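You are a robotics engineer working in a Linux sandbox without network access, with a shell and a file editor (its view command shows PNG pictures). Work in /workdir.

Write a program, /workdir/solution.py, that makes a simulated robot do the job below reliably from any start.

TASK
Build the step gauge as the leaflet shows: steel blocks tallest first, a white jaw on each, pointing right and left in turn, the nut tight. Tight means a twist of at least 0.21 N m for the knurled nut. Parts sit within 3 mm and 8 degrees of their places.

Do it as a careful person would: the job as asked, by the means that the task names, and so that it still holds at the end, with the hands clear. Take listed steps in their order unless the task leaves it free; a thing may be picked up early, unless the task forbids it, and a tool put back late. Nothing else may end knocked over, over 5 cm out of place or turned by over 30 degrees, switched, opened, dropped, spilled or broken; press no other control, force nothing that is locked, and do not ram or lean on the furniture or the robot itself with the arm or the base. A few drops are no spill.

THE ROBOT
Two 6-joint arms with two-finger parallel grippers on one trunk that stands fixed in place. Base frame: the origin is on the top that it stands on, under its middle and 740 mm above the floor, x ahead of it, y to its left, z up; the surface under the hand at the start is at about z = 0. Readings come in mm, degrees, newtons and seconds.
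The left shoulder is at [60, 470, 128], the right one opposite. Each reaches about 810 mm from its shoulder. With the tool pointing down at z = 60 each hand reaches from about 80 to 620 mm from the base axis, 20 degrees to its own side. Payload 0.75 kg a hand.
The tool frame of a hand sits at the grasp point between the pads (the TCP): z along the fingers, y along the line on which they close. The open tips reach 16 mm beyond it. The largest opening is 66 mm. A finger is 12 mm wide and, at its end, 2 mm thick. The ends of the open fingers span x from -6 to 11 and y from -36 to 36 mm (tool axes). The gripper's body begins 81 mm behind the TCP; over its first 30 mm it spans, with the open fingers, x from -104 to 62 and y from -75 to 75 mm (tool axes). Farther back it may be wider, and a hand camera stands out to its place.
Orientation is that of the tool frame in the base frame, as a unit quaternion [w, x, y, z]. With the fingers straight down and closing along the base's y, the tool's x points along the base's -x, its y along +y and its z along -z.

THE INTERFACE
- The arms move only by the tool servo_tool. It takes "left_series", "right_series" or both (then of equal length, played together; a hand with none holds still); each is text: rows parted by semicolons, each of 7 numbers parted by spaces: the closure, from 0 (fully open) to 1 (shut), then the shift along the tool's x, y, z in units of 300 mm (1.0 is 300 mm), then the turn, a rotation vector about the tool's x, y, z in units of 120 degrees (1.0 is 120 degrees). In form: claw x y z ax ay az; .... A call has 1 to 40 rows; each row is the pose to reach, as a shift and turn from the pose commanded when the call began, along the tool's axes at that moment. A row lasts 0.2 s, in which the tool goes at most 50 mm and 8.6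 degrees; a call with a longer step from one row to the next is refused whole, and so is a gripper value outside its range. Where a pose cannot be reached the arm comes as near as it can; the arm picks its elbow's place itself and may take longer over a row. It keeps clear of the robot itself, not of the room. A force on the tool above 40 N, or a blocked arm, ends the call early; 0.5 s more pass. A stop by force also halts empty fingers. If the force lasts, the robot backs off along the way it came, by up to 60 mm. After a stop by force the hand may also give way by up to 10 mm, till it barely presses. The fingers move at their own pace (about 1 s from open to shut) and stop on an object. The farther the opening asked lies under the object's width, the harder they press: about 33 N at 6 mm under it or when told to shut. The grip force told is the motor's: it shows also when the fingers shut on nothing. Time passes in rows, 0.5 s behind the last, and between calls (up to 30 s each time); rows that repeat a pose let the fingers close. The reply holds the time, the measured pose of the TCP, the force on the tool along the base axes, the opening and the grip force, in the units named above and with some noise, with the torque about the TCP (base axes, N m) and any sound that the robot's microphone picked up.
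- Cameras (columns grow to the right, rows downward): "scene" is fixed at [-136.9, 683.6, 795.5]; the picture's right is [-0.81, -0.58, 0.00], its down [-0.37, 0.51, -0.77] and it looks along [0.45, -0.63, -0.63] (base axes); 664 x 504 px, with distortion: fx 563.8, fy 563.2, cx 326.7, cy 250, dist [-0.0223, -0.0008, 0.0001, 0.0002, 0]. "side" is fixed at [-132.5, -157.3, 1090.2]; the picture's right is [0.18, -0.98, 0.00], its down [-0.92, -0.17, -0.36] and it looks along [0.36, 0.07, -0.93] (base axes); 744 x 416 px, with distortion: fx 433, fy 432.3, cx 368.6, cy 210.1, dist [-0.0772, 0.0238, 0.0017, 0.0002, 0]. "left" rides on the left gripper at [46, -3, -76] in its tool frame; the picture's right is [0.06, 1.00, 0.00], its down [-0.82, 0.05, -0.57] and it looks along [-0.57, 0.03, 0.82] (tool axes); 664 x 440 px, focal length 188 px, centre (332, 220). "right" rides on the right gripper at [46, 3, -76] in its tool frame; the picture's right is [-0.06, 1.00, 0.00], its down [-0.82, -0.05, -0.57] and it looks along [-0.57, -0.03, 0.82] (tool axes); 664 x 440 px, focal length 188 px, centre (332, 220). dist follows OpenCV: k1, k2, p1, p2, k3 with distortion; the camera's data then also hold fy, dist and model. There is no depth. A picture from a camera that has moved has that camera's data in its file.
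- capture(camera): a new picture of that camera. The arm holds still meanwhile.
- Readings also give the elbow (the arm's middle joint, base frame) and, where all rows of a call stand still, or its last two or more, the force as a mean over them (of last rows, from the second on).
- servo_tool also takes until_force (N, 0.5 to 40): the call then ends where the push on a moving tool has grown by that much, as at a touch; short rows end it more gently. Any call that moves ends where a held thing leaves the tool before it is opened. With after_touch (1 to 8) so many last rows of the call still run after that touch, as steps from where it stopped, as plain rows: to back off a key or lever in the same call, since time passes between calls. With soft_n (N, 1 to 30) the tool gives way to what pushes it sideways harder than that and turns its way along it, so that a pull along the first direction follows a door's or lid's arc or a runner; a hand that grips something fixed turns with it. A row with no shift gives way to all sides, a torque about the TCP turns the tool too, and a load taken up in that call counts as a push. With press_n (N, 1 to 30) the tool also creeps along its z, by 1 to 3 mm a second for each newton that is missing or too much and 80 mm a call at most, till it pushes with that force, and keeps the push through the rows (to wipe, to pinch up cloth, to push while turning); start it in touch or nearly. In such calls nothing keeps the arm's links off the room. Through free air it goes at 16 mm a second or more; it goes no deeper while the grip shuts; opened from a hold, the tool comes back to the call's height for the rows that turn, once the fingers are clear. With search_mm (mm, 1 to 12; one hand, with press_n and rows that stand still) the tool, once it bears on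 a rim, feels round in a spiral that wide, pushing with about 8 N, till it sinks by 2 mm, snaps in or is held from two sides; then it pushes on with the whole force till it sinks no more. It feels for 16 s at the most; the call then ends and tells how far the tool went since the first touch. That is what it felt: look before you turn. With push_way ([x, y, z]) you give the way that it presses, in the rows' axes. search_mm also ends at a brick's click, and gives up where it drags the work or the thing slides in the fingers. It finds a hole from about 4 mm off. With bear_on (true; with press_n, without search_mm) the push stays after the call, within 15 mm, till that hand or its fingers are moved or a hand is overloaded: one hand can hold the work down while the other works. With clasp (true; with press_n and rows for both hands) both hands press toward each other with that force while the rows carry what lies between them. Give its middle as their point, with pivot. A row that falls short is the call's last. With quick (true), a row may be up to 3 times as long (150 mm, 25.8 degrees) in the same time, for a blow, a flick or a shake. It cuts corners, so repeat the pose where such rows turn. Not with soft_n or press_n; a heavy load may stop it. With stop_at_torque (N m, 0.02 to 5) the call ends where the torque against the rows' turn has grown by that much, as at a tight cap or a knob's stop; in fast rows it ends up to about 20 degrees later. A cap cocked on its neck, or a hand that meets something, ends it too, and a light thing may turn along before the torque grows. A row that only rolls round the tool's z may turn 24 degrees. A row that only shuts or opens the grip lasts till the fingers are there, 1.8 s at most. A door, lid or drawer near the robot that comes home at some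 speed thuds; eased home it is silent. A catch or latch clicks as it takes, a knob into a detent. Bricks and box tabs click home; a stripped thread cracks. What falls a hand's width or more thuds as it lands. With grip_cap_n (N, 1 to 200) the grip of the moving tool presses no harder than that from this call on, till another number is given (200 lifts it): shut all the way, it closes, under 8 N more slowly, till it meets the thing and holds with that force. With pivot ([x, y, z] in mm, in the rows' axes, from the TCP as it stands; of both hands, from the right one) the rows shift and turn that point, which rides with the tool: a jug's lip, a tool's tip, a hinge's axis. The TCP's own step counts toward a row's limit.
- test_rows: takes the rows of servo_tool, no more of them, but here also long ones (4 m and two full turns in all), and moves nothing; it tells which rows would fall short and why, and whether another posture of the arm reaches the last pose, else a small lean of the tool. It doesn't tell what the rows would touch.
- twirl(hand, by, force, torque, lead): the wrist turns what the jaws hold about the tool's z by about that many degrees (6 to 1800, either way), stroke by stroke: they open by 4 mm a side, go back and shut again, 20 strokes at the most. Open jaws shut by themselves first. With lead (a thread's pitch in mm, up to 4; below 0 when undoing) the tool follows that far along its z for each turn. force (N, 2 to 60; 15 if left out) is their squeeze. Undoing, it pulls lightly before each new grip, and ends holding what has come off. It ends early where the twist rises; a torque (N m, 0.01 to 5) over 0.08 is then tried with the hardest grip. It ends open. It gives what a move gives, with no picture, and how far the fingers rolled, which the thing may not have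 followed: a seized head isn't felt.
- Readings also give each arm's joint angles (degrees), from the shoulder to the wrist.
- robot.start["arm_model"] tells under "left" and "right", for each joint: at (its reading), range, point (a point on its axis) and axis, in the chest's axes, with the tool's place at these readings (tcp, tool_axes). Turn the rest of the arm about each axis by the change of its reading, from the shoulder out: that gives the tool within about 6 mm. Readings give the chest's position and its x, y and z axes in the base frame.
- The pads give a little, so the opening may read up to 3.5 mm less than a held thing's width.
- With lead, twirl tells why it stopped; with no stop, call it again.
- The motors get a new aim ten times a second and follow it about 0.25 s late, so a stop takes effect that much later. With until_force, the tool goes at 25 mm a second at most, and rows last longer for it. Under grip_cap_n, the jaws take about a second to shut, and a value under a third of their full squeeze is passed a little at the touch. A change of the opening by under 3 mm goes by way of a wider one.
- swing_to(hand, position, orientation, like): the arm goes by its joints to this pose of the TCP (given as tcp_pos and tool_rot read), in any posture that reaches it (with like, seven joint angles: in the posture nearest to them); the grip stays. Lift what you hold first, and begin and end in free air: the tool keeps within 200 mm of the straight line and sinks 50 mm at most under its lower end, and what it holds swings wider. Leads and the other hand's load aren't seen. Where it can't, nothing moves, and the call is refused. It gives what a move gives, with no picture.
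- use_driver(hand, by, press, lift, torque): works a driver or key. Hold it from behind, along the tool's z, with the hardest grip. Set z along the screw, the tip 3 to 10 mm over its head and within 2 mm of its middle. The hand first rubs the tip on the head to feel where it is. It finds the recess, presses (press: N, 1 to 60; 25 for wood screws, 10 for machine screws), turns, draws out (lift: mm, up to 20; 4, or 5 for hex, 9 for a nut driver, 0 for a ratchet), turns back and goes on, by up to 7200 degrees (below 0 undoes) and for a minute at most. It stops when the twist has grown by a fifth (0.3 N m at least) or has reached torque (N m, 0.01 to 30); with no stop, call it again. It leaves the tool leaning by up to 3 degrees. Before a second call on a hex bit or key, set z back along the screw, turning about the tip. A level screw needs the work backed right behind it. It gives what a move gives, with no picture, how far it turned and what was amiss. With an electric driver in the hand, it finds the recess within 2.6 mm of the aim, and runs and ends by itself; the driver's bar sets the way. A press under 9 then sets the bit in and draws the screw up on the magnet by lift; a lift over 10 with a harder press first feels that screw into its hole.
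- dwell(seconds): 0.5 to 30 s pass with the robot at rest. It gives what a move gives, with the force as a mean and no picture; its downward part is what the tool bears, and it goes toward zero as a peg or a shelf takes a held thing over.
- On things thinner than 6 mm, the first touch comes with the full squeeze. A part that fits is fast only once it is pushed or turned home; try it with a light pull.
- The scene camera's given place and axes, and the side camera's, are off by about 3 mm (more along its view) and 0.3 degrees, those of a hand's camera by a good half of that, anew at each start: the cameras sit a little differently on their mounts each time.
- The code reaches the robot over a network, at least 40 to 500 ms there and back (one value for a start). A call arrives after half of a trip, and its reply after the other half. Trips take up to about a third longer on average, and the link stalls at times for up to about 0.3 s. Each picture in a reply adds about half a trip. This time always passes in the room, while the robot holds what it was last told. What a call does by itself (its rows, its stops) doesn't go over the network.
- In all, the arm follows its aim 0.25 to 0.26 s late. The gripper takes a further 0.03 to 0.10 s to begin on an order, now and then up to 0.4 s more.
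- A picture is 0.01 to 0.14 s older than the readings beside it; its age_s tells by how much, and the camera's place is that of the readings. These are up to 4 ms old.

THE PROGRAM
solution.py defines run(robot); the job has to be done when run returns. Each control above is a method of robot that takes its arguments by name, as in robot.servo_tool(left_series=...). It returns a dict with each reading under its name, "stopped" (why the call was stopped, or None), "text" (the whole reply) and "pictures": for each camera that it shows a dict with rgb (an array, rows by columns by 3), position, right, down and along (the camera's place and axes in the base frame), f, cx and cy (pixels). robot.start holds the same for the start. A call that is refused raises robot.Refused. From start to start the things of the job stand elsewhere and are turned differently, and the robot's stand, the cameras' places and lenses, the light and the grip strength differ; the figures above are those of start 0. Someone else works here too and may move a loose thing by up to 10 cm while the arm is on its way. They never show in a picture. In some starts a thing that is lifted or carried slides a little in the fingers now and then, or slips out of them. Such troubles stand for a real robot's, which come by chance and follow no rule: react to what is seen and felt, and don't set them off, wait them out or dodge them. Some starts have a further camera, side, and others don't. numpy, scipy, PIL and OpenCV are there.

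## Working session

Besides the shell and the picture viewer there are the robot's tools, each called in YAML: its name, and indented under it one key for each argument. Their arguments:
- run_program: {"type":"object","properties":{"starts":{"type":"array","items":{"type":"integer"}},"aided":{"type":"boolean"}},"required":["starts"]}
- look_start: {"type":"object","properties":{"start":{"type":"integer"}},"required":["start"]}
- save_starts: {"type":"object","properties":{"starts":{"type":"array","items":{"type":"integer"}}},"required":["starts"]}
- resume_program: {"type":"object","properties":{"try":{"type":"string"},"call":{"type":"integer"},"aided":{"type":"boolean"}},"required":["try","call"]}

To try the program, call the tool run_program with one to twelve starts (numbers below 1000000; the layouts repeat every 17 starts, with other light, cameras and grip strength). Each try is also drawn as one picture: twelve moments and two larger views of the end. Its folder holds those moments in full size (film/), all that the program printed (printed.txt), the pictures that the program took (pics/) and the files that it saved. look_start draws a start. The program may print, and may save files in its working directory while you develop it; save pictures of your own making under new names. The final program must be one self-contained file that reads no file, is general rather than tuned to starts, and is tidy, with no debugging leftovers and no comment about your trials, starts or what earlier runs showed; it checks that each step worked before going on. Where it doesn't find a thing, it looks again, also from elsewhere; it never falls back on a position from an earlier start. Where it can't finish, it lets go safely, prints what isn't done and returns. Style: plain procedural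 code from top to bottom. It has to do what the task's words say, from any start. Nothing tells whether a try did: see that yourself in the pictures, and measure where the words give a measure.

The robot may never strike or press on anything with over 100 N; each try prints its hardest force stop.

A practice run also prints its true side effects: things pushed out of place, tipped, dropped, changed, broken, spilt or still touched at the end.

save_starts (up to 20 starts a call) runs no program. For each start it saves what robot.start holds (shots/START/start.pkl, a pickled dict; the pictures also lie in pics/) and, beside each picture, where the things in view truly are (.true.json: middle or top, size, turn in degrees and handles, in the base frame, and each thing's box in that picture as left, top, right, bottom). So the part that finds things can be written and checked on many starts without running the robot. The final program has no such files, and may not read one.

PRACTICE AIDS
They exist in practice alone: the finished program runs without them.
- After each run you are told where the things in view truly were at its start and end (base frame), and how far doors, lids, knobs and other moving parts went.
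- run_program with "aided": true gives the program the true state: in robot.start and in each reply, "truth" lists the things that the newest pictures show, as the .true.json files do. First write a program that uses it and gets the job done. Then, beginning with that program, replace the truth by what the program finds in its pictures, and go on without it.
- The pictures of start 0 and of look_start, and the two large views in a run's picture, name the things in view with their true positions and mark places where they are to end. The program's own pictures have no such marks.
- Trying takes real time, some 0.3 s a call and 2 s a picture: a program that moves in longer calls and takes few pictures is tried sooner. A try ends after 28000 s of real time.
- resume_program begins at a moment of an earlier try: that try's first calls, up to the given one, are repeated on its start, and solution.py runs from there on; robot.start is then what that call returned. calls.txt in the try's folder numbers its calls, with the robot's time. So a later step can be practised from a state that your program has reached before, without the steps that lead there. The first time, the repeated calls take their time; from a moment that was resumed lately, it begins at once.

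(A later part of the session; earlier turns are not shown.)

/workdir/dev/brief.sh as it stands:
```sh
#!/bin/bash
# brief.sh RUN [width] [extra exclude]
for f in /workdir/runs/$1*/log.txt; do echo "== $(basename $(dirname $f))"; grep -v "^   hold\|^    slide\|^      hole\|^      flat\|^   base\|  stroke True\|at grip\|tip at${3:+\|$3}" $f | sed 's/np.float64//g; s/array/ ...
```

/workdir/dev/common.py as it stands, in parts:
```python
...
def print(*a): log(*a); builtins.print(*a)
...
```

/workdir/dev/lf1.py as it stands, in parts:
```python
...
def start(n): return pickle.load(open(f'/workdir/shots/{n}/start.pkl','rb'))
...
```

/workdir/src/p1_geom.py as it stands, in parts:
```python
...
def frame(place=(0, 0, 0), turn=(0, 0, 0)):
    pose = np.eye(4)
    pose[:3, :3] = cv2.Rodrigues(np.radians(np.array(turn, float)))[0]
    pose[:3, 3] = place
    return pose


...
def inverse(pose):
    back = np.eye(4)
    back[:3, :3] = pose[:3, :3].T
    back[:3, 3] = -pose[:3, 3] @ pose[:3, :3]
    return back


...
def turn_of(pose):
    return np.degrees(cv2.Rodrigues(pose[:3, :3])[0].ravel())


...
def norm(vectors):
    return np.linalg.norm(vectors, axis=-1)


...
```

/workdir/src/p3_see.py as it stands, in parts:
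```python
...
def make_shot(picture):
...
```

run_program:
  starts: [74,76,77,78,79,80,81,82,83,84]

```text
start 74: the program did not end by itself; ended at 192 s after 75 calls; force stops 0; side effects: none; picture: runs/042_start74/film.png
truly, at the start (base frame, mm): step gauge base middle [211.0, -17.0, 78.0], turned -59.0 degrees; thirty millimetre block middle [315.0, 135.0, 15.0], turned 133.0 degrees; ceramic jaw middle [271.0, -231.0, 17.0], turned 161.0 degrees; twenty-four millimetre block middle [151.0, 203.0, 24.0], turned -131.0 degrees; ceramic jaw middle [349.0, -149.0, 5.0], turned 155.0 degrees; eighteen millimetre block middle [410.0, 318.0, 9.0], turned 114.0 degrees; ceramic jaw middle [409.0, -264.0, 20.0], turned -50.0 degrees; twelve millimetre block middle [213.0, 202.0, 18.0], turned 155.0 degrees; ceramic jaw middle [444.0, -141.0, 5.0], turned 174.0 degrees; knurled nut middle [113.0, -157.0, 9.0], turned -87.0 degrees; block board middle [223.0, 184.0, 6.0], turned -58.0 degrees; jaw board middle [350.0, -230.0, 8.0], turned -90.0 degrees; step gauge leaflet middle [611.0, 12.0, 133.0], turned -96.0 degrees
truly, at the end (base frame, mm): step gauge base middle [211.0, -17.0, 78.0], turned -59.0 degrees; thirty millimetre block middle [315.0, 135.0, 15.0], turned 133.0 degrees; ceramic jaw middle [271.0, -231.0, 17.0], turned 161.0 degrees; twenty-four millimetre block middle [151.0, 203.0, 24.0], turned -131.0 degrees; ceramic jaw middle [349.0, -149.0, 5.0], turned 155.0 degrees; eighteen millimetre block middle [410.0, 318.0, 9.0], turned 114.0 degrees; ceramic jaw middle [409.0, -264.0, 20.0], turned -50.0 degrees; twelve millimetre block middle [213.0, 202.0, 18.0], turned 155.0 degrees; ceramic jaw middle [444.0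, -141.0, 5.0], turned 174.0 degrees; knurled nut middle [113.0, -157.0, 9.0], turned -87.0 degrees; jaw board middle [350.0, -230.0, 8.0], turned -90.0 degrees; block board middle [223.0, 184.0, 6.0], turned -58.0 degrees

start 76: the program ran to its end; ended at 3708 s after 1103 calls; force stops 0; side effects: none; picture: runs/042_start76/film.png
truly, at the start (base frame, mm): step gauge base middle [149.0, 83.0, 78.0], turned -60.0 degrees; thirty millimetre block middle [333.0, 261.0, 15.0], turned -121.0 degrees; ceramic jaw middle [140.0, -237.0, 15.0], turned 58.0 degrees; twenty-four millimetre block middle [205.0, 415.0, 24.0], turned 85.0 degrees; ceramic jaw middle [263.0, -250.0, 5.0], turned 55.0 degrees; eighteen millimetre block middle [289.0, 350.0, 12.0], turned 166.0 degrees; ceramic jaw middle [294.0, -41.0, 5.0], turned 12.0 degrees; twelve millimetre block middle [280.0, 190.0, 6.0], turned 55.0 degrees; ceramic jaw middle [375.0, -51.0, 5.0], turned 87.0 degrees; knurled nut middle [223.0, -287.0, 9.0], turned -139.0 degrees; jaw board middle [229.0, -172.0, 8.0], turned -62.0 degrees; step gauge leaflet middle [543.0, 130.0, 133.0], turned -94.0 degrees; block board middle [195.0, 352.0, 6.0], turned -90.0 degrees
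truly, at the end (base frame, mm): step gauge base middle [149.0, 83.0, 78.0], turned -60.0 degrees; thirty millimetre block middle [149.0, 83.0, 37.0], turned -149.0 degrees; ceramic jaw middle [160.0, 64.0, 56.0], turned -60.0 degrees; twenty-four millimetre block middle [205.0, 415.0, 24.0], turned 85.0 degrees; ceramic jaw middle [263.0, -250.0, 5.0], turned 55.0 degrees; eighteen millimetre block middle [289.0, 350.0, 12.0], turned 166.0 degrees; ceramic jaw middle [294.0, -41.0, 5.0], turned 12.0 degrees; twelve millimetre block middle [280.0, 190.0, 6.0], turned 55.0 degrees; ceramic jaw middle [375.0, -51.0, 5.0], turned 87.0 degrees; knurled nut middle [223.0, -287.0, 9.0], turned -139.0 degrees; block board middle [195.0, 352.0, 6.0], turned -90.0 degrees; jaw board middle [229.0, -172.0, 8.0], turned -62.0 degrees; step gauge leaflet middle [543.0, 130.0, 133.0], turned -94.0 degrees
Trying again: the 30 mm block has shifted too far in the fingers.
Trying again: the 30 mm block is not where it was.
Stopped: no try gets any further.
Not put on: 24 mm block, jaw, 18 mm block, jaw, 12 mm block, jaw, nut.

start 77: the program ran to its end; ended at 3123 s after 1022 calls; force stops 0; side effects: none; picture: runs/042_start77/film.png
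truly, at the start (base frame, mm): step gauge base middle [314.0, 107.0, 78.0], turned -158.0 degrees; thirty millimetre block middle [327.0, 219.0, 15.0], turned -8.0 degrees; ceramic jaw middle [96.0, -70.0, 15.0], turned 1.0 degrees; twenty-four millimetre block middle [203.0, 406.0, 24.0], turned 6.0 degrees; ceramic jaw middle [268.0, -219.0, 5.0], turned 151.0 degrees; eighteen millimetre block middle [314.0, 433.0, 21.0], turned 84.0 degrees; ceramic jaw middle [241.0, -74.0, 21.0], turned 153.0 degrees; twelve millimetre block middle [243.0, 295.0, 18.0], turned -76.0 degrees; ceramic jaw middle [370.0, -46.0, 5.0], turned 175.0 degrees; knurled nut middle [188.0, -175.0, 9.0], turned 67.0 degrees; step gauge leaflet middle [561.0, 190.0, 133.0], turned -81.0 degrees; jaw board middle [202.0, -75.0, 8.0], turned -87.0 degrees; block board middle [268.0, 365.0, 6.0], turned -77.0 degrees
truly, at the end (base frame, mm): step gauge base middle [312.0, 109.0, 78.0], turned -158.0 degrees; thirty millimetre block middle [312.0, 108.0, 37.0], turned 21.0 degrees; ceramic jaw middle [292.0, 101.0, 119.0], turned -158.0 degrees; twenty-four millimetre block middle [313.0, 109.0, 74.0], turned 111.0 degrees; ceramic jaw middle [333.0, 116.0, 141.0], turned 19.0 degrees; eighteen millimetre block middle [312.0, 109.0, 105.0], turned -70.0 degrees; ceramic jaw middle [333.0, 116.0, 91.0], turned 20.0 degrees; twelve millimetre block middle [312.0, 109.0, 130.0], turned 21.0 degrees; ceramic jaw middle [292.0, 100.0, 57.0], turned -157.0 degrees; knurled nut middle [312.0, 109.0, 155.0], turned 146.0 degrees; block board middle [267.0, 365.0, 6.0], turned -77.0 degrees; step gauge leaflet middle [561.0, 190.0, 133.0], turned -81.0 degrees
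Trying again: the left arm was stopped on its way.
Trying again: the jaw has left the fingers.
Trying again: the jaw is not on the rod.
Trying again: the jaw is not where it was.
Trying again: the left arm was stopped on its way.
Trying again: the nut has left the fingers.
Trying again: the nut is not on the rod.
Trying again: the right arm was stopped on its way.
Trying again: the nut has left the fingers.
The step gauge is built; the wrist felt 0.28 N m at the nut.

start 78: the program ran to its end; ended at 2365 s after 725 calls; force stops 0; side effects: none; picture: runs/042_start78/film.png
truly, at the start (base frame, mm): step gauge base middle [236.0, -27.0, 78.0], turned 71.0 degrees; thirty millimetre block middle [433.0, 166.0, 15.0], turned -156.0 degrees; ceramic jaw middle [194.0, -156.0, 17.0], turned -65.0 degrees; twenty-four millimetre block middle [250.0, 204.0, 24.0], turned -162.0 degrees; ceramic jaw middle [291.0, -315.0, 5.0], turned -22.0 degrees; eighteen millimetre block middle [437.0, 272.0, 9.0], turned -83.0 degrees; ceramic jaw middle [309.0, -204.0, 21.0], turned -93.0 degrees; twelve millimetre block middle [395.0, 76.0, 6.0], turned -126.0 degrees; ceramic jaw middle [387.0, -269.0, 13.0], turned 124.0 degrees; knurled nut middle [284.0, -402.0, 9.0], turned 166.0 degrees; jaw board middle [284.0, -203.0, 8.0], turned -93.0 degrees; block board middle [243.0, 165.0, 6.0], turned -77.0 degrees
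truly, at the end (base frame, mm): step gauge base middle [236.0, -26.0, 78.0], turned 70.0 degrees; thirty millimetre block middle [236.0, -25.0, 37.0], turned 160.0 degrees; ceramic jaw middle [228.0, -46.0, 91.0], turned -111.0 degrees; twenty-four millimetre block middle [236.0, -26.0, 74.0], turned -111.0 degrees; ceramic jaw middle [228.0, -46.0, 141.0], turned -113.0 degrees; eighteen millimetre block middle [236.0, -26.0, 105.0], turned -20.0 degrees; ceramic jaw middle [244.0, -6.0, 119.0], turned 69.0 degrees; twelve millimetre block middle [236.0, -26.0, 130.0], turned -21.0 degrees; ceramic jaw middle [244.0, -5.0, 57.0], turned 69.0 degrees; knurled nut middle [236.0, -26.0, 155.0], turned -51.0 degrees; jaw board middle [284.0, -203.0, 8.0], turned -92.0 degrees; block board middle [243.0, 165.0, 6.0], turned -77.0 degrees
The step gauge is built; the wrist felt 0.35 N m at the nut.

start 79: the program ran to its end; ended at 2208 s after 768 calls; force stops 0; side effects: none; picture: runs/042_start79/film.png
truly, at the start (base frame, mm): step gauge base middle [217.0, 40.0, 78.0], turned 54.0 degrees; thirty millimetre block middle [485.0, 253.0, 12.0], turned -140.0 degrees; ceramic jaw middle [212.0, -155.0, 5.0], turned -42.0 degrees; twenty-four millimetre block middle [245.0, 310.0, 12.0], turned 24.0 degrees; ceramic jaw middle [313.0, -234.0, 13.0], turned -122.0 degrees; eighteen millimetre block middle [466.0, 351.0, 15.0], turned 92.0 degrees; ceramic jaw middle [424.0, -214.0, 15.0], turned 162.0 degrees; twelve millimetre block middle [301.0, 205.0, 6.0], turned 75.0 degrees; ceramic jaw middle [448.0, -82.0, 5.0], turned -27.0 degrees; knurled nut middle [341.0, -319.0, 9.0], turned 150.0 degrees; step gauge leaflet middle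 [627.0, 39.0, 133.0], turned -90.0 degrees; jaw board middle [359.0, -170.0, 8.0], turned -85.0 degrees; block board middle [381.0, 349.0, 6.0], turned -78.0 degrees
truly, at the end (base frame, mm): step gauge base middle [217.0, 39.0, 78.0], turned 54.0 degrees; thirty millimetre block middle [217.0, 39.0, 37.0], turned 54.0 degrees; ceramic jaw middle [204.0, 22.0, 91.0], turned -127.0 degrees; twenty-four millimetre block middle [217.0, 39.0, 74.0], turned -37.0 degrees; ceramic jaw middle [230.0, 56.0, 119.0], turned 53.0 degrees; eighteen millimetre block middle [217.0, 39.0, 105.0], turned -126.0 degrees; ceramic jaw middle [230.0, 57.0, 57.0], turned 53.0 degrees; twelve millimetre block middle [217.0, 39.0, 130.0], turned -38.0 degrees; ceramic jaw middle [203.0, 22.0, 141.0], turned -129.0 degrees; knurled nut middle [217.0, 39.0, 155.0], turned -154.0 degrees; block board middle [381.0, 349.0, 6.0], turned -78.0 degrees; jaw board middle [359.0, -170.0, 8.0], turned -85.0 degrees
The step gauge is built; the wrist felt 0.37 N m at the nut.

start 80: the program ran to its end; ended at 4018 s after 1340 calls; force stops 0; side effects: none; picture: runs/042_start80/film.png
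truly, at the start (base frame, mm): step gauge base middle [186.0, -9.0, 78.0], turned 95.0 degrees; thirty millimetre block middle [263.0, 239.0, 27.0], turned -3.0 degrees; ceramic jaw middle [102.0, -146.0, 5.0], turned 130.0 degrees; twenty-four millimetre block middle [161.0, 331.0, 12.0], turned 100.0 degrees; ceramic jaw middle [195.0, -234.0, 20.0], turned 103.0 degrees; eighteen millimetre block middle [321.0, 288.0, 9.0], turned -86.0 degrees; ceramic jaw middle [298.0, -227.0, 21.0], turned -94.0 degrees; twelve millimetre block middle [249.0, 156.0, 18.0], turned 35.0 degrees; ceramic jaw middle [341.0, -109.0, 5.0], turned -129.0 degrees; knurled nut middle [112.0, -331.0, 9.0], turned 98.0 degrees; jaw board middle [273.0, -225.0, 8.0], turned -94.0 degrees; block board middle [249.0, 193.0, 6.0], turned -83.0 degrees; step gauge leaflet middle [506.0, -101.0, 133.0], turned -92.0 degrees
truly, at the end (base frame, mm): step gauge base middle [187.0, -9.0, 78.0], turned 95.0 degrees; thirty millimetre block middle [186.0, -9.0, 37.0], turned -84.0 degrees; ceramic jaw middle [185.0, 13.0, 119.0], turned 94.0 degrees; twenty-four millimetre block middle [187.0, -9.0, 74.0], turned 95.0 degrees; ceramic jaw middle [185.0, 12.0, 57.0], turned 95.0 degrees; eighteen millimetre block middle [187.0, -9.0, 105.0], turned -175.0 degrees; ceramic jaw middle [188.0, -31.0, 91.0], turned -85.0 degrees; twelve millimetre block middle [187.0, -9.0, 130.0], turned 5.0 degrees; ceramic jaw middle [189.0, -31.0, 140.0], turned -84.0 degrees; knurled nut middle [112.0, -331.0, 9.0], turned 98.0 degrees; jaw board middle [273.0, -223.0, 8.0], turned -95.0 degrees; block board middle [249.0, 193.0, 6.0], turned -83.0 degrees; step gauge leaflet middle [506.0, -101.0, 133.0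], turned -92.0 degrees
Stopped: no try gets any further.
Not put on: nut.

start 81: the program ran to its end; ended at 2612 s after 973 calls; force stops 0; side effects: none; picture: runs/042_start81/film.png
truly, at the start (base frame, mm): step gauge base middle [330.0, 92.0, 78.0], turned 11.0 degrees; thirty millimetre block middle [353.0, 221.0, 15.0], turned 37.0 degrees; ceramic jaw middle [240.0, -248.0, 5.0], turned -95.0 degrees; twenty-four millimetre block middle [292.0, 385.0, 24.0], turned 5.0 degrees; ceramic jaw middle [154.0, -37.0, 19.0], turned -12.0 degrees; eighteen millimetre block middle [326.0, 246.0, 12.0], turned -7.0 degrees; ceramic jaw middle [228.0, -30.0, 20.0], turned 93.0 degrees; twelve millimetre block middle [125.0, 98.0, 6.0], turned -152.0 degrees; ceramic jaw middle [311.0, -104.0, 9.0], turned 53.0 degrees; knurled nut middle [363.0, -225.0, 9.0], turned 114.0 degrees; step gauge leaflet middle [555.0, 49.0, 133.0], turned -93.0 degrees; jaw board middle [199.0, -48.0, 8.0], turned -86.0 degrees; block board middle [336.0, 344.0, 6.0], turned -108.0 degrees
truly, at the end (base frame, mm): step gauge base middle [331.0, 90.0, 78.0], turned 11.0 degrees; thirty millimetre block middle [331.0, 90.0, 37.0], turned 11.0 degrees; ceramic jaw middle [353.0, 94.0, 119.0], turned 10.0 degrees; twenty-four millimetre block middle [331.0, 90.0, 74.0], turned 11.0 degrees; ceramic jaw middle [310.0, 86.0, 91.0], turned -170.0 degrees; eighteen millimetre block middle [332.0, 90.0, 105.0], turned 10.0 degrees; ceramic jaw middle [353.0, 94.0, 57.0], turned 11.0 degrees; twelve millimetre block middle [331.0, 90.0, 130.0], turned 99.0 degrees; ceramic jaw middle [310.0, 87.0, 141.0], turned -171.0 degrees; knurled nut middle [331.0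, 90.0, 155.0], turned 147.0 degrees; block board middle [338.0, 343.0, 6.0], turned -109.0 degrees
Stopped: no try gets any further.
The nut may not be tight: the wrist felt only 0.00 N m.

start 82: the program ran to its end; ended at 2530 s after 746 calls; force stops 0; side effects: none; picture: runs/042_start82/film.png
truly, at the start (base frame, mm): step gauge base middle [254.0, 108.0, 78.0], turned 90.0 degrees; thirty millimetre block middle [408.0, 170.0, 15.0], turned -127.0 degrees; ceramic jaw middle [224.0, -87.0, 5.0], turned -41.0 degrees; twenty-four millimetre block middle [330.0, 303.0, 24.0], turned 86.0 degrees; ceramic jaw middle [325.0, -180.0, 21.0], turned -90.0 degrees; eighteen millimetre block middle [409.0, 299.0, 21.0], turned 166.0 degrees; ceramic jaw middle [380.0, -84.0, 5.0], turned 99.0 degrees; twelve millimetre block middle [332.0, 93.0, 6.0], turned 51.0 degrees; ceramic jaw middle [444.0, -146.0, 19.0], turned 171.0 degrees; knurled nut middle [261.0, -283.0, 9.0], turned 165.0 degrees; jaw board middle [350.0, -180.0, 8.0], turned -90.0 degrees; block board middle [384.0, 296.0, 6.0], turned -79.0 degrees; step gauge leaflet middle [647.0, 45.0, 133.0], turned -79.0 degrees
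truly, at the end (base frame, mm): step gauge base middle [256.0, 105.0, 78.0], turned 88.0 degrees; thirty millimetre block middle [256.0, 105.0, 37.0], turned 178.0 degrees; ceramic jaw middle [255.0, 83.0, 141.0], turned -94.0 degrees; twenty-four millimetre block middle [256.0, 105.0, 74.0], turned 177.0 degrees; ceramic jaw middle [255.0, 84.0, 91.0], turned -93.0 degrees; eighteen millimetre block middle [257.0, 106.0, 105.0], turned 87.0 degrees; ceramic jaw middle [257.0, 127.0, 57.0], turned 87.0 degrees; twelve millimetre block middle [257.0, 105.0, 130.0], turned -4.0 degrees; ceramic jaw middle [258.0, 127.0, 119.0], turned 86.0 degrees; knurled nut middle [256.0, 105.0, 155.0], turned 56.0 degrees; block board middle [389.0, 297.0, 6.0], turned -80.0 degrees; jaw board middle [350.0, -181.0, 8.0], turned -91.0 degrees
Trying again: the fingers did not get the 24 mm block.
The step gauge is built; the wrist felt 0.27 N m at the nut.

start 83: the program ran to its end; ended at 2142 s after 760 calls; force stops 0; side effects: none; picture: runs/042_start83/film.png
truly, at the start (base frame, mm): step gauge base middle [338.0, -53.0, 78.0], turned 39.0 degrees; thirty millimetre block middle [283.0, 182.0, 27.0], turned -159.0 degrees; ceramic jaw middle [227.0, -284.0, 9.0], turned 52.0 degrees; twenty-four millimetre block middle [350.0, 320.0, 12.0], turned -148.0 degrees; ceramic jaw middle [296.0, -153.0, 5.0], turned 180.0 degrees; eighteen millimetre block middle [401.0, 350.0, 9.0], turned -44.0 degrees; ceramic jaw middle [382.0, -263.0, 21.0], turned -74.0 degrees; twelve millimetre block middle [228.0, 244.0, 18.0], turned -161.0 degrees; ceramic jaw middle [424.0, -220.0, 21.0], turned -82.0 degrees; knurled nut middle [251.0, -403.0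, 9.0], turned -102.0 degrees; jaw board middle [358.0, -270.0, 8.0], turned -74.0 degrees; block board middle [255.0, 205.0, 6.0], turned -93.0 degrees
truly, at the end (base frame, mm): step gauge base middle [337.0, -55.0, 78.0], turned 38.0 degrees; thirty millimetre block middle [337.0, -56.0, 37.0], turned -142.0 degrees; ceramic jaw middle [320.0, -68.0, 141.0], turned -144.0 degrees; twenty-four millimetre block middle [337.0, -55.0, 74.0], turned -142.0 degrees; ceramic jaw middle [320.0, -69.0, 91.0], turned -143.0 degrees; eighteen millimetre block middle [337.0, -55.0, 105.0], turned 127.0 degrees; ceramic jaw middle [355.0, -42.0, 57.0], turned 37.0 degrees; twelve millimetre block middle [338.0, -55.0, 130.0], turned 38.0 degrees; ceramic jaw middle [355.0, -42.0, 119.0], turned 37.0 degrees; knurled nut middle [337.0, -55.0, 155.0], turned -142.0 degrees; jaw board middle [358.0, -270.0, 8.0], turned -74.0 degrees; block board middle [257.0, 201.0, 6.0], turned -93.0 degrees
The step gauge is built; the wrist felt 0.34 N m at the nut.

start 84: the program ran to its end; ended at 3469 s after 1097 calls; force stops 0; side effects: none; picture: runs/042_start84/film.png
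truly, at the start (base frame, mm): step gauge base middle [132.0, 44.0, 78.0], turned -101.0 degrees; thirty millimetre block middle [249.0, 210.0, 27.0], turned -76.0 degrees; ceramic jaw middle [48.0, -189.0, 5.0], turned 114.0 degrees; twenty-four millimetre block middle [74.0, 318.0, 12.0], turned -114.0 degrees; ceramic jaw middle [152.0, -260.0, 5.0], turned 177.0 degrees; eighteen millimetre block middle [213.0, 304.0, 21.0], turned 110.0 degrees; ceramic jaw middle [178.0, -99.0, 10.0], turned 75.0 degrees; twelve millimetre block middle [-30.0, 158.0, 6.0], turned -15.0 degrees; ceramic jaw middle [250.0, -74.0, 5.0], turned 162.0 degrees; knurled nut middle [197.0, -314.0, 9.0], turned -127.0 degrees; block board middle [206.0, 231.0, 6.0], turned -70.0 degrees; jaw board middle [201.0, -173.0, 8.0], turned -89.0 degrees; step gauge leaflet middle [481.0, -21.0, 133.0], turned -78.0 degrees
truly, at the end (base frame, mm): step gauge base middle [131.0, 45.0, 78.0], turned -101.0 degrees; thirty millimetre block middle [131.0, 46.0, 37.0], turned -102.0 degrees; ceramic jaw middle [48.0, -189.0, 5.0], turned 114.0 degrees; twenty-four millimetre block middle [74.0, 318.0, 12.0], turned -114.0 degrees; ceramic jaw middle [152.0, -260.0, 5.0], turned 177.0 degrees; eighteen millimetre block middle [213.0, 304.0, 21.0], turned 110.0 degrees; ceramic jaw middle [178.0, -99.0, 10.0], turned 75.0 degrees; twelve millimetre block middle [-30.0, 158.0, 6.0], turned -15.0 degrees; ceramic jaw middle [126.0, 24.0, 56.0], turned -101.0 degrees; knurled nut middle [197.0, -314.0, 9.0], turned -127.0 degrees; block board middle [206.0, 231.0, 6.0], turned -70.0 degrees; jaw board middle [201.0, -173.0, 8.0], turned -89.0 degrees
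Stopped: no try gets any further.
Not put on: 24 mm block, jaw, 18 mm block, jaw, 12 mm block, jaw, nut.
```

```bash
cd /workdir; ls runs/042_start74; cat runs/042_start74/printed.txt | tail; tail -5 runs/042_start74/calls.txt | cut -c1-200; dev/brief.sh 042_start74 160; for n in 76 84 80; do dev/brief.sh 042_start$n 130 "sight\|depth\|aim" | grep -v "^cal\|miss" | awk 'NR<=22 || /PLAN/' | tail -32;  dev/brief.sh 042_start$n 130 | tail -12; done
```

```text
calls.txt
film
film.png
log.txt
pics
printed.txt
solution.py
71 182.1 s servo_tool
72 182.2 s capture
73 185.3 s servo_tool
74 191.4 s servo_tool
75 191.5 s capture
== 042_start74
leaflet 0.67 [594. 12.] [597. 12.] -94
base 1.16 [163, 274] [0.82 0.73 0.69 0.59 0.38 0.52]
== 042_start76
leaflet 0.54 [546. 135.] [549. 128.] -94
base 1.10 [136, 220] [0.79 0.75 0.49 0. 0.7 0.63]
leaflet 0.75 [543. 132.] [543. 130.] -94
jaw board 1.79 0.80
block board 1.70 0.87
 nut [(85, (0.71), 1), (27, (0.44), 174), (18, (0.38), 92), (17, (0.38), 93)]
 patch 0.98 [219. -288.] [('nut', 85, (0.71))] (([222., -291., 10.]), 0, 1)
 patch 0.93 [138. -237.] [('jaw', 133, (0.88))] (([140., -240., 15.]), 58, 24)
 patch 0.92 [288. 351.] [('30 ', 20, (0.4)), ('24 ', 16, (0.39)), ('18 ', 47, (0.58)), ('12 ', 11, (0.37))] (([289., 348., 10.]), 
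 patch 0.88 [258. -252.] [('jaw', 127, (0.85))] (([262., -254., 6.]), 55, 1)
 patch 0.85 [372. -51.] [('jaw', 125, (0.82))] (([375., -55., 6.]), 87, 1)
 patch 0.83 [291. -42.] [('jaw', 128, (0.85))] (([294., -45., 6.]), 12, 1)
 patch 0.80 [204. 417.] [] 
 patch 0.77 [279. 189.] [('30 ', -1, (0.3)), ('24 ', 10, (0.36)), ('18 ', 12, (0.35)), ('12 ', 46, (0.56))] (([282., 188., 4.]), 5
 patch 0.76 [330. 261.] [('30 ', 62, (0.63)), ('24 ', 42, (0.58)), ('18 ', 16, (0.4)), ('12 ', 15, (0.39))] (([334., 260., 14.]), 
 patch 0.53 [186. 408.] [] 
PLAN t708 30 mm block [334. 260. 14.] left lean 30 flip 1 cost 19 open 42 drop 0
Trying again: the 30 mm block has shifted too far in the fingers.
PLAN t834 30 mm block [300. 60. 15.] right lean 30 flip 1 cost 19 open 42 drop 0
Trying again: the 30 mm block is not where it was.
 patch 0.90 [288. 351.] [('30 ', 18, (0.38)), ('24 ', 15, (0.38)), ('18 ', 46, (0.56)), ('12 ', 12, (0.37))] (([289., 348., 10.]),
PLAN t1121 30 mm block [388. 36. 13.] right lean 30 flip 1 cost 28 open 42 drop 0
PLAN t1261 jaw [140. -240. 15.] right lean 42 flip 0 cost 10 open 42 drop 0
 patch 0.66 [186. 405.] [] 
 patch 0.77 [204. 417.] [] 
 patch 0.54 [183. 414.] [] 
 patch 0.77 [204. 417.] [] 
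 patch 0.54 [186. 408.] [] 
 patch 0.73 [201. 426.] [] 
 patch 0.65 [192. 408.] [] 
 patch 0.77 [207. 417.] [] 
 patch 0.59 [186. 417.] [] 
Stopped: no try gets any further.
Not put on: 24 mm block, jaw, 18 mm block, jaw, 12 mm block, jaw, nut.
END t3708 cpu 396
== 042_start84
leaflet 0.68 [477. -18.] [477. -18.] -77
base 1.30 [146, 235] [0.78 0.68 0.49 0.84 0.65 0.01]
leaflet 0.81 [486. -21.] [484. -19.] -79
jaw board 1.86 0.86
block board 1.84 0.76
 nut [(99, (0.8), 0), (45, (0.56), 180), (31, (0.45), 91), (40, (0.49), 86)]
 patch 1.02 [198. -315.] [('nut', 99, (0.8))] (([196., -316., 7.]), 0, 0)
 patch 0.96 [153. -258.] [('jaw', 131, (0.86))] (([152., -261., 4.]), 177, 0)
 patch 0.96 [51. -189.] [('jaw', 132, (0.88))] (([49., -189., 5.]), 114, 0)
 patch 0.93 [180. -99.] [('jaw', 128, (0.89))] (([181., -100., 10.]), 75, 8)
 patch 0.92 [252. -75.] [('jaw', 126, (0.89))] (([253., -77., 4.]), 162, 0)
 patch 0.83 [75. 312.] [] 
 patch 0.78 [219. 306.] [('30 ', 28, (0.46)), ('24 ', 43, (0.53)), ('18 ', 49, (0.56)), ('12 ', 17, (0.41))] (([218., 305., 23.]),
 patch 0.78 [-24. 162.] [('30 ', -8, (0.24)), ('24 ', -1, (0.29)), ('18 ', 15, (0.39)), ('12 ', 34, (0.5))] (([-24., 159., 9.]), 7
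 patch 0.74 [252. 210.] [('30 ', 58, (0.57)), ('24 ', 27, (0.49)), ('18 ', 10, (0.34)), ('12 ', 3, (0.31))] (([254., 211., 29.]), 
 patch 0.63 [84. 330.] [] 
PLAN t708 30 mm block [254. 211. 29.] left lean 18 flip 1 cost 59 open 42 drop 12
 unjam [1.9 -0.6 36.6] [-0.5, -3.4, 3.3] [1.64 0.56]
 unjam [1.8 -0.4 37. ] [0.9, -0.5, 1.8] [1.64 0.56]
 unjam [1.5 -0.3 37.5] [1.4, -4.9, 5.6] [1.64 0.56]
 unjam [1.3 -0.5 37.5] [0.1, 4.7, 5.5] [1.64 0.56]
PLAN t882 jaw [253. -77. 4.] right lean 32 flip 1 cost 31 open 42 drop 0
 patch 0.50 [87. 333.] [] 
 patch 0.86 [78. 312.] [] 
 patch 0.67 [81. 333.] [] 
 patch 0.81 [78. 315.] [] 
 patch 0.48 [87. 333.] [] 
 patch 0.85 [75. 312.] [] 
 patch 0.61 [84. 330.] [] 
 patch 0.85 [78. 312.] [] 
 patch 0.64 [81. 333.] [] 
Stopped: no try gets any further.
Not put on: 24 mm block, jaw, 18 mm block, jaw, 12 mm block, jaw, nut.
END t3468 cpu 346
== 042_start80
leaflet 0.78 [510. -120.] [520. -108.] -96
base 0.84 [303, 148] [0.72 0.82 0.79 0.56 0.81 0.37]
leaflet 0.87 [507. -96.] [504. -97.] -92
jaw board 1.74 0.77
block board 1.75 0.89
 patch 1.03 [102. -318.] [] 
 patch 0.95 [99. -144.] [('jaw', 129, (0.9))] (([101., -145., 5.]), 130, 0)
 patch 0.92 [297. -225.] [('jaw', 121, (0.8))] (([297., -226., 21.]), -95, 1)
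 patch 0.92 [339. -105.] [('jaw', 102, (0.79))] (([340., -108., 6.]), -129, 1)
 patch 0.92 [192. -231.] [('jaw', 126, (0.9))] (([193., -232., 20.]), 103, 10)
 patch 0.78 [246. 159.] [('30 ', 12, (0.36)), ('24 ', 13, (0.35)), ('18 ', 15, (0.41)), ('12 ', 57, (0.6))] (([247., 160., 19.]), 
 patch 0.78 [159. 333.] [('30 ', 21, (0.4)), ('24 ', 37, (0.48)), ('18 ', 16, (0.38)), ('12 ', 13, (0.36))] (([157., 335., 12.]), 
 patch 0.78 [315. 294.] [('30 ', 0, (0.29)), ('24 ', 16, (0.41)), ('18 ', 37, (0.49)), ('12 ', 6, (0.32))] (([317., 292., 9.]), 4,
 patch 0.77 [258. 243.] [('30 ', 45, (0.53)), ('24 ', 34, (0.49)), ('18 ', 8, (0.36)), ('12 ', -3, (0.3))] (([259., 245., 28.]), -
 patch 0.69 [111. -336.] [] 
PLAN t663 30 mm block [259. 245. 28.] left lean 30 flip 1 cost 19 open 42 drop 0
 unjam [-0.6 0.9 136.9] [-0.3, -2.9, -0.9] [-0.64 0.91]
 down 2.5 drop 0 [-0.7 1.6 24.5] 22
 signs [27. 24.]
PLAN t808 jaw [193. -232. 20.] left lean 32 flip 1 cost 25 open 42 drop 0
 unjam [1.1 0.2 142.1] [0.6, -3.6, -0.3] [-0.21 -0.05]
PLAN t921 24 mm block [157. 335. 12.] left lean 30 flip 1 cost 18 open 42 drop 0
PLAN t1017 jaw [297. -226. 21.] right lean 32 flip 1 cost 13 open 42 drop 0
PLAN t1119 18 mm block [317. 292. 9.] left lean 18 flip 1 cost 11 open 42 drop 0
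PLAN t1208 jaw [101. -145. 5.] left lean 22 flip 1 cost 33 open 42 drop 0
PLAN t1385 12 mm block [247. 160. 19.] left lean 18 flip 1 cost 10 open 42 drop 0
PLAN t1459 jaw [340. -108. 6.] right lean 22 flip 1 cost 22 open 42 drop 0
 patch 0.72 [114. -336.] [] 
 patch 1.01 [108. -318.] [] 
 patch 0.60 [111. -339.] [] 
 patch 0.93 [108. -327.] [] 
 patch 0.65 [90. -318.] [] 
 patch 1.04 [102. -318.] [] 
 patch 0.74 [117. -333.] [] 
 patch 1.01 [108. -321.] [] 
 patch 0.50 [117. -339.] [] 
Stopped: no try gets any further.
Not put on: nut.
END t4017 cpu 426
```

```bash
cd /workdir; tail -32 runs/042_start74/calls.txt | tr '\n' ';'; echo; ls -la --time-style=full-iso runs/042_start74 runs/042_start74/pics | grep -v json | tail -14; ls -la --time-style=full-iso runs/042_start7[678] | grep "log.txt\|solution\|calls\|shots"; free -m; dmesg 2>/dev/null | tail -5; sed -n '/PLAN.*nut/,$p' runs/042_start81/log.txt | grep -v "^     J6\|^   hold" | cut -c1-150 | head -70
```

```text
44 110.5 s servo_tool;45 111.8 s servo_tool;46 113.2 s servo_tool;47 113.2 s capture;48 119.9 s servo_tool;49 121.4 s servo_tool;50 121.4 s capture;51 126.2 s servo_tool;52 126.2 s capture;53 131.0 s servo_tool;54 132.4 s servo_tool;55 132.5 s capture;56 139.5 s servo_tool;57 140.8 s servo_tool;58 140.9 s capture;59 147.9 s servo_tool;60 153.7 s servo_tool;61 155.3 s servo_tool;62 161.2 s servo_tool;63 162.8 s servo_tool;64 162.8 s capture;65 167.8 s servo_tool;66 169.2 s servo_tool;67 169.5 s capture;68 174.2 s servo_tool;69 174.3 s capture;70 180.7 s servo_tool;71 182.1 s servo_tool;72 182.2 s capture;73 185.3 s servo_tool;74 191.4 s servo_tool;75 191.5 s capture;
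-rw-r--r-- 1 agent agent 361072 1970-01-01 00:00:00.000000000 +0000 045_right.png
-rw-r--r-- 1 agent agent 349123 1970-01-01 00:00:00.000000000 +0000 050_right.png
-rw-r--r-- 1 agent agent 441906 1970-01-01 00:00:00.000000000 +0000 054_scene.png
-rw-r--r-- 1 agent agent 376503 1970-01-01 00:00:00.000000000 +0000 055_side.png
-rw-r--r-- 1 agent agent 361730 1970-01-01 00:00:00.000000000 +0000 061_left.png
-rw-r--r-- 1 agent agent 351550 1970-01-01 00:00:00.000000000 +0000 065_left.png
-rw-r--r-- 1 agent agent 364035 1970-01-01 00:00:00.000000000 +0000 067_left.png
-rw-r--r-- 1 agent agent 357561 1970-01-01 00:00:00.000000000 +0000 071_left.png
-rw-r--r-- 1 agent agent 366031 1970-01-01 00:00:00.000000000 +0000 075_left.png
-rw-r--r-- 1 agent agent 361917 1970-01-01 00:00:00.000000000 +0000 083_right.png
-rw-r--r-- 1 agent agent 382576 1970-01-01 00:00:00.000000000 +0000 086_right.png
-rw-r--r-- 1 agent agent 374474 1970-01-01 00:00:00.000000000 +0000 089_right.png
-rw-r--r-- 1 agent agent 347091 1970-01-01 00:00:00.000000000 +0000 092_right.png
-rw-r--r-- 1 agent agent 360695 1970-01-01 00:00:00.000000000 +0000 096_right.png
-rw-r--r--  1 agent agent    25126 1970-01-01 00:00:00.000000000 +0000 calls.txt
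-rw-r--r--  1 agent agent     8545 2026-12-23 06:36:52.088123022 +0000 log.txt
-rw-r--r--  1 agent agent 19512173 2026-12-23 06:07:24.027581430 +0000 shots.pkl
-rw-r--r--  1 agent agent    90063 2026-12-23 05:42:56.731445488 +0000 solution.py
-rw-r--r--  1 agent agent    23452 1970-01-01 00:00:00.000000000 +0000 calls.txt
-rw-r--r--  1 agent agent    20410 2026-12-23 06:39:48.255494117 +0000 log.txt
-rw-r--r--  1 agent agent 41260659 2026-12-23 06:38:35.035497405 +0000 shots.pkl
-rw-r--r--  1 agent agent    90063 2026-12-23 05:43:25.477858503 +0000 solution.py
-rw-r--r--  1 agent agent    16564 1970-01-01 00:00:00.000000000 +0000 calls.txt
-rw-r--r--  1 agent agent    17203 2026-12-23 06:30:27.633170120 +0000 log.txt
-rw-r--r--  1 agent agent 32142587 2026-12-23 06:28:21.127524975 +0000 shots.pkl
-rw-r--r--  1 agent agent    90063 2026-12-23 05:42:46.276650443 +0000 solution.py
               total        used        free      shared  buff/cache   available
Mem:            3984         349        3416          13         454        3635
Swap:              0           0           0
PLAN t1846 nut [ 362. -226.   10.] right lean 0 flip 1 cost 19 open 44 relay [390.   0.]
  sight 0.74 [0.2 0.3 0. ] [-0.2 -0.1 -0. ]
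  at grip [0.4 1.6 2.1] [-0.5, -0.7, -2.7] None
PLAN t1903 nut [390.   0.   9.] left lean 0 flip 1 cost 11 open 44 drop 0
  sight 0.71 [ 0.6  2.  -0.3] [ 0.2  0.  -0. ]
  at grip [ 1.2  0.9 -2.8] [0.1, -0.8, 1.1] None
   base 0.63 [ -1.2   0.2 154.9] [-0.06 -0.77 -0.6 ] from [ 54. -40. 177.]
   base 0.64 [  0.1  -0.9 155.6] [-0.32 -1.64  0.47] from [-40. -27. 169.]
   tip at [-0.7 -1.2  0.7]
   aim [0 0] above [  0.7   0.4 159.8]
   depth 2 [  0.   -1.4 156.8] [ -1.9  -2.8 156.1] [2.3, -2.6, 0.4]
   depth 5 [  0.3  -1.2 155.9] [ -1.9  -2.4 155.8] [2.2, -3.7, 1.7]
   depth 8 [  0.3  -0.8 155.5] [ -1.9  -2.4 155.6] [1.2, -0.9, 5.8]
   base 0.62 [ -1.2  -0.3 155.3] [-0.03 -0.7  -0.44] from [ 51. -40. 176.]
   base 0.61 [ -0.2  -1.3 156.1] [-0.24 -0.96 -0.49] from [-40. -26. 164.]
   tip at [-0.8 -1.4  0.8]
   aim [0 0] above [ -0.9   0.8 158.5]
   depth 2 [  1.5  -0.4 156.1] [ -0.6  -1.2 155.1] [0.0, 0.9, -2.2]
   depth 5 [  1.9   0.1 154.9] [ -0.2  -0.8 154.3] [1.5, -2.9, 3.4]
   depth 8 [  1.9   0.7 154.1] [ -0.6  -0.1 151.4] [1.0, 0.1, 2.7]
   pull 0.2 [-6.1, 10.5, -13.2]
   signs [28. 32.]
   nut 0.74 [-0.5 -2.1] z 152.1 t 2076.9
     hold [ 4.9  2.  21.3] 26.5
   nut 0.75 [-0.1  0.3] z 151.4 t 2098.0
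     hold [ 5.4  2.2 21.4] 27.3
   nut 0.76 [ 0.  -0.2] z 151.4 t 2122.0
     hold [ 5.9  2.  21.7] 26.5
   nut 0.73 [ 0.1 -0.1] z 150.9 t 2150.0
     hold [ 3.1  1.8 23.3] 26.4
   nut 0.73 [-0.  -0.1] z 150.7 t 2181.0
     hold [ 5.1  2.  21.7] 26.4
   nut 0.74 [ 0.  -0.2] z 150.3 t 2203.5
     hold [ 3.5  2.  22.3] 26.9
   nut 0.74 [-0.1  0.2] z 150.1 t 2227.8
     hold [ 6.9  2.2 20.6] 26.1
   nut 0.75 [-0.  -0.1] z 149.9 t 2252.8
     hold [ 4.1  2.  21.5] 27.0
   nut 0.74 [-0. -0.] z 149.8 t 2274.7
     hold [ 5.9  2.  21.6] 26.6
   nut 0.75 [ 0.  -0.1] z 149.5 t 2296.0
     hold [ 4.9  2.1 20.5] 26.8
   nut 0.74 [0.1 0. ] z 149.3 t 2318.5
     hold [ 4.2  2.  21.6] 26.7
   nut 0.74 [-0.  -0.1] z 149.4 t 2339.4
     hold [ 5.3  2.  22.9] 26.5
   nut 0.74 [-0.  0.] z 148.9 t 2364.5
     hold [ 4.6  2.1 21.6] 27.0
   nut 0.75 [ 0.  -0.1] z 148.7 t 2386.6
     hold [ 4.3  2.1 20.6] 26.1
   nut 0.76 [0. 0.] z 148.6 t 2411.5
     hold [ 4.7  2.  21. ] 26.9
   nut 0.74 [0.1 0.2] z 148.3 t 2434.6
     hold [ 5.9  2.1 21.3] 26.6
   nut 0.74 [ 0.  -0.2] z 148.2 t 2460.5
     hold [ 4.9  2.  19.6] 27.0
   nut 0.77 [-0.1 -0.1] z 148.1 t 2489.2
     hold [ 5.9  2.  20.8] 26.6
   nut 0.73 [-0.  -0.1] z 148.0 t 2518.7
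     hold [ 5.3  2.2 22.1] 26.1
   nut 0.74 [-0.   0.2] z 147.5 t 2542.1
     hold [ 4.6  2.3 20.7] 27.0
   nut 0.73 [ 0.3 -0.4] z 147.5 t 2569.0
     hold [ 5.1  1.9 21.6] 26.6
   nut 0.75 [-0.2  0.1] z 147.1 t 2588.7
     hold [ 4.6  2.5 21.6] 26.5
Stopped: no try gets any further.
The nut may not be tight: the wrist felt only 0.00 N m.
END t2612 cpu 235
```

```bash
cd /workdir; cat > /tmp/told.py <<'E'
exec(open('/workdir/dev/load.py').read())
for n in (76,77,78,79,80,81,82,83,84):
    seen={}
    f=open('/workdir/runs/042_start%d/shots.pkl'%n,'rb')
    for k in range(12):
        label,d,items=pickle.load(f); seen[d['arm'].name]=d['arm']
    print(n,*[(a.told[:3,3].round(1),turn_of(a.told).round(1),(a.camera-a.told)[:3,3].round(1)) for a in seen.values()])
for f in sorted(glob.glob('/workdir/shots/*/start.pkl'))[:20:4]:
    S=pickle.load(open(f,'rb')); out=[]
    for name in ('left','right'):
        w,*axis=S[name+'_tool_rot']; angle=2*np.degrees(np.arctan2(norm(axis),w)); pose=frame(S[name+'_tcp_pos'],np.array(axis)*angle/norm(axis))
        t=inverse(pose)@make_shot(S['pictures'][name]).pose; out+=[t[:3,3].round(1),turn_of(t).round(1)]
    print(f[-14:],*out)
E
python3 /tmp/told.py | sed 's/array//g'; grep -n "J6" runs/042_start81/log.txt | sed -n 3,10p; head -12 runs/042_start81/calls.txt | tr '\n' ';'
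```

```text
76 (([ 44.9,  -3.3, -76.4]), ([-28.2, -26.4,  83.6]), ([ 2.8,  0.2, -1. ])) (([ 46.7,   3.2, -75.3]), ([-26.8, -28.6,  90.1]), ([-0.9, -0.2, -2.9]))
77 (([ 47.7,  -2.9, -76.4]), ([-28.1, -26.5,  83.5]), ([-3. ,  0.1,  0.4])) (([ 46.3,   2.7, -75.4]), ([-27.1, -28.6,  90. ]), ([ 0.3, -1.6, -2.5]))
78 (([ 47.4,  -3.4, -76.2]), ([-28. , -26.5,  83.6]), ([-2.2,  0.5, -1.4])) (([ 46. ,   3. , -75.2]), ([-26.9, -28.5,  90.2]), ([-0.4,  0.6, -2.2]))
79 (([ 47.2,  -3.6, -76.2]), ([-28. , -26.4,  83.7]), ([-0.8,  0.4, -0.9])) (([ 46.5,   3.1, -75.3]), ([-26.9, -28.6,  90.1]), ([ 0.7, -1.8, -1.8]))
80 (([ 46.7,  -1.7, -76.4]), ([-28.2, -26.6,  83.6]), ([-0.5, -1.3,  3.7])) (([ 46.5,   2.2, -75.6]), ([-26.8, -28.4,  90.3]), ([ 0.4,  0.8, -1.6]))
81 (([ 45. ,  -3.3, -76.5]), ([-28.1, -26.3,  83.7]), ([0.2, 0.4, 1.8])) (([ 46.8,   2.9, -75.2]), ([-26.8, -28.6,  90.2]), ([ 1.3, -0.9, -3.3]))
82 (([ 45.8,  -3.1, -76.3]), ([-28.1, -26.4,  83.6]), ([ 0.9, -0.1, -1.1])) (([ 46.8,   3.1, -75.7]), ([-26.8, -28.6,  90.2]), ([-0.3, -2.1, -0.3]))
83 (([ 45. ,  -3.5, -76.8]), ([-28.1, -26.4,  83.7]), ([ 1.9,  1.1, -0.7])) (([ 47.1,   3.2, -75.2]), ([-26.8, -28.4,  90.2]), ([ 0.2, -2.8, -3.3]))
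84 (([ 47.5,  -3.7, -76.2]), ([-28.1, -26.6,  83.6]), ([ 1.2,  1. , -4.1])) (([ 46. ,   2.9, -75.3]), ([-26.8, -28.5,  90.2]), ([-1.2, -0.3, -0.2]))
ts/0/start.pkl [ 47.5  -2.2 -76.6] [-28.1 -26.3  83.7] [ 47.    3.2 -75.4] [-26.9 -28.4  90.3]
s/12/start.pkl [ 47.5  -1.7 -76.2] [-28.1 -26.5  83.5] [ 46.8   3.4 -75.3] [-26.8 -28.6  90.2]
s/16/start.pkl [ 47.2  -3.5 -76.3] [-28.1 -26.4  83.7] [ 46.6   2.4 -75.8] [-26.8 -28.4  90.3]
ts/5/start.pkl [ 47.3  -3.  -76.2] [-28.1 -26.5  83.6] [ 46.7   2.7 -75.6] [-26.8 -28.7  90.3]
ts/9/start.pkl [ 47.1  -3.6 -76.4] [-28.1 -26.5  83.7] [ 46.5   2.8 -75.5] [-26.9 -28.6  90.2]
297:     J6 123 [ 2.7 -1.1 -0.6] 26.7 0.0 [-1.0, 1.8, 3.9]
298:     J6 152 [ 2.9 -1.6 -0.7] 26.7 0.08 [-1.2, 3.5, 2.6]
303:     J6 -76 [-1.   3.2 -0.2] 26.5 0.02 [0.6, 1.4, 0.4]
306:     J6 -75 [-0.8  3.1 -0. ] 27.3 0.0 [-3.1, 5.9, 0.1]
309:     J6 -75 [-0.6  2.9 -0. ] 26.5 0.0 [-4.9, 9.2, 0.0]
310:     J6 0 [ 2.6  3.  -0.3] 26.5 0.01 [-4.7, 8.3, 0.2]
313:     J6 -76 [-0.7  2.6 -0.2] 26.4 0.07 [-6.4, 9.6, -0.8]
314:     J6 -0 [ 2.4  3.6 -0.3] 26.4 0.03 [-2.8, 4.5, 0.3]
1 3.4 s servo_tool;2 10.1 s servo_tool;3 11.5 s servo_tool;4 16.7 s servo_tool;5 17.9 s servo_tool;6 22.3 s servo_tool;7 23.7 s servo_tool;8 23.9 s capture;9 28.1 s servo_tool;10 29.9 s servo_tool;11 30.0 s capture;12 33.4 s servo_tool;
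```

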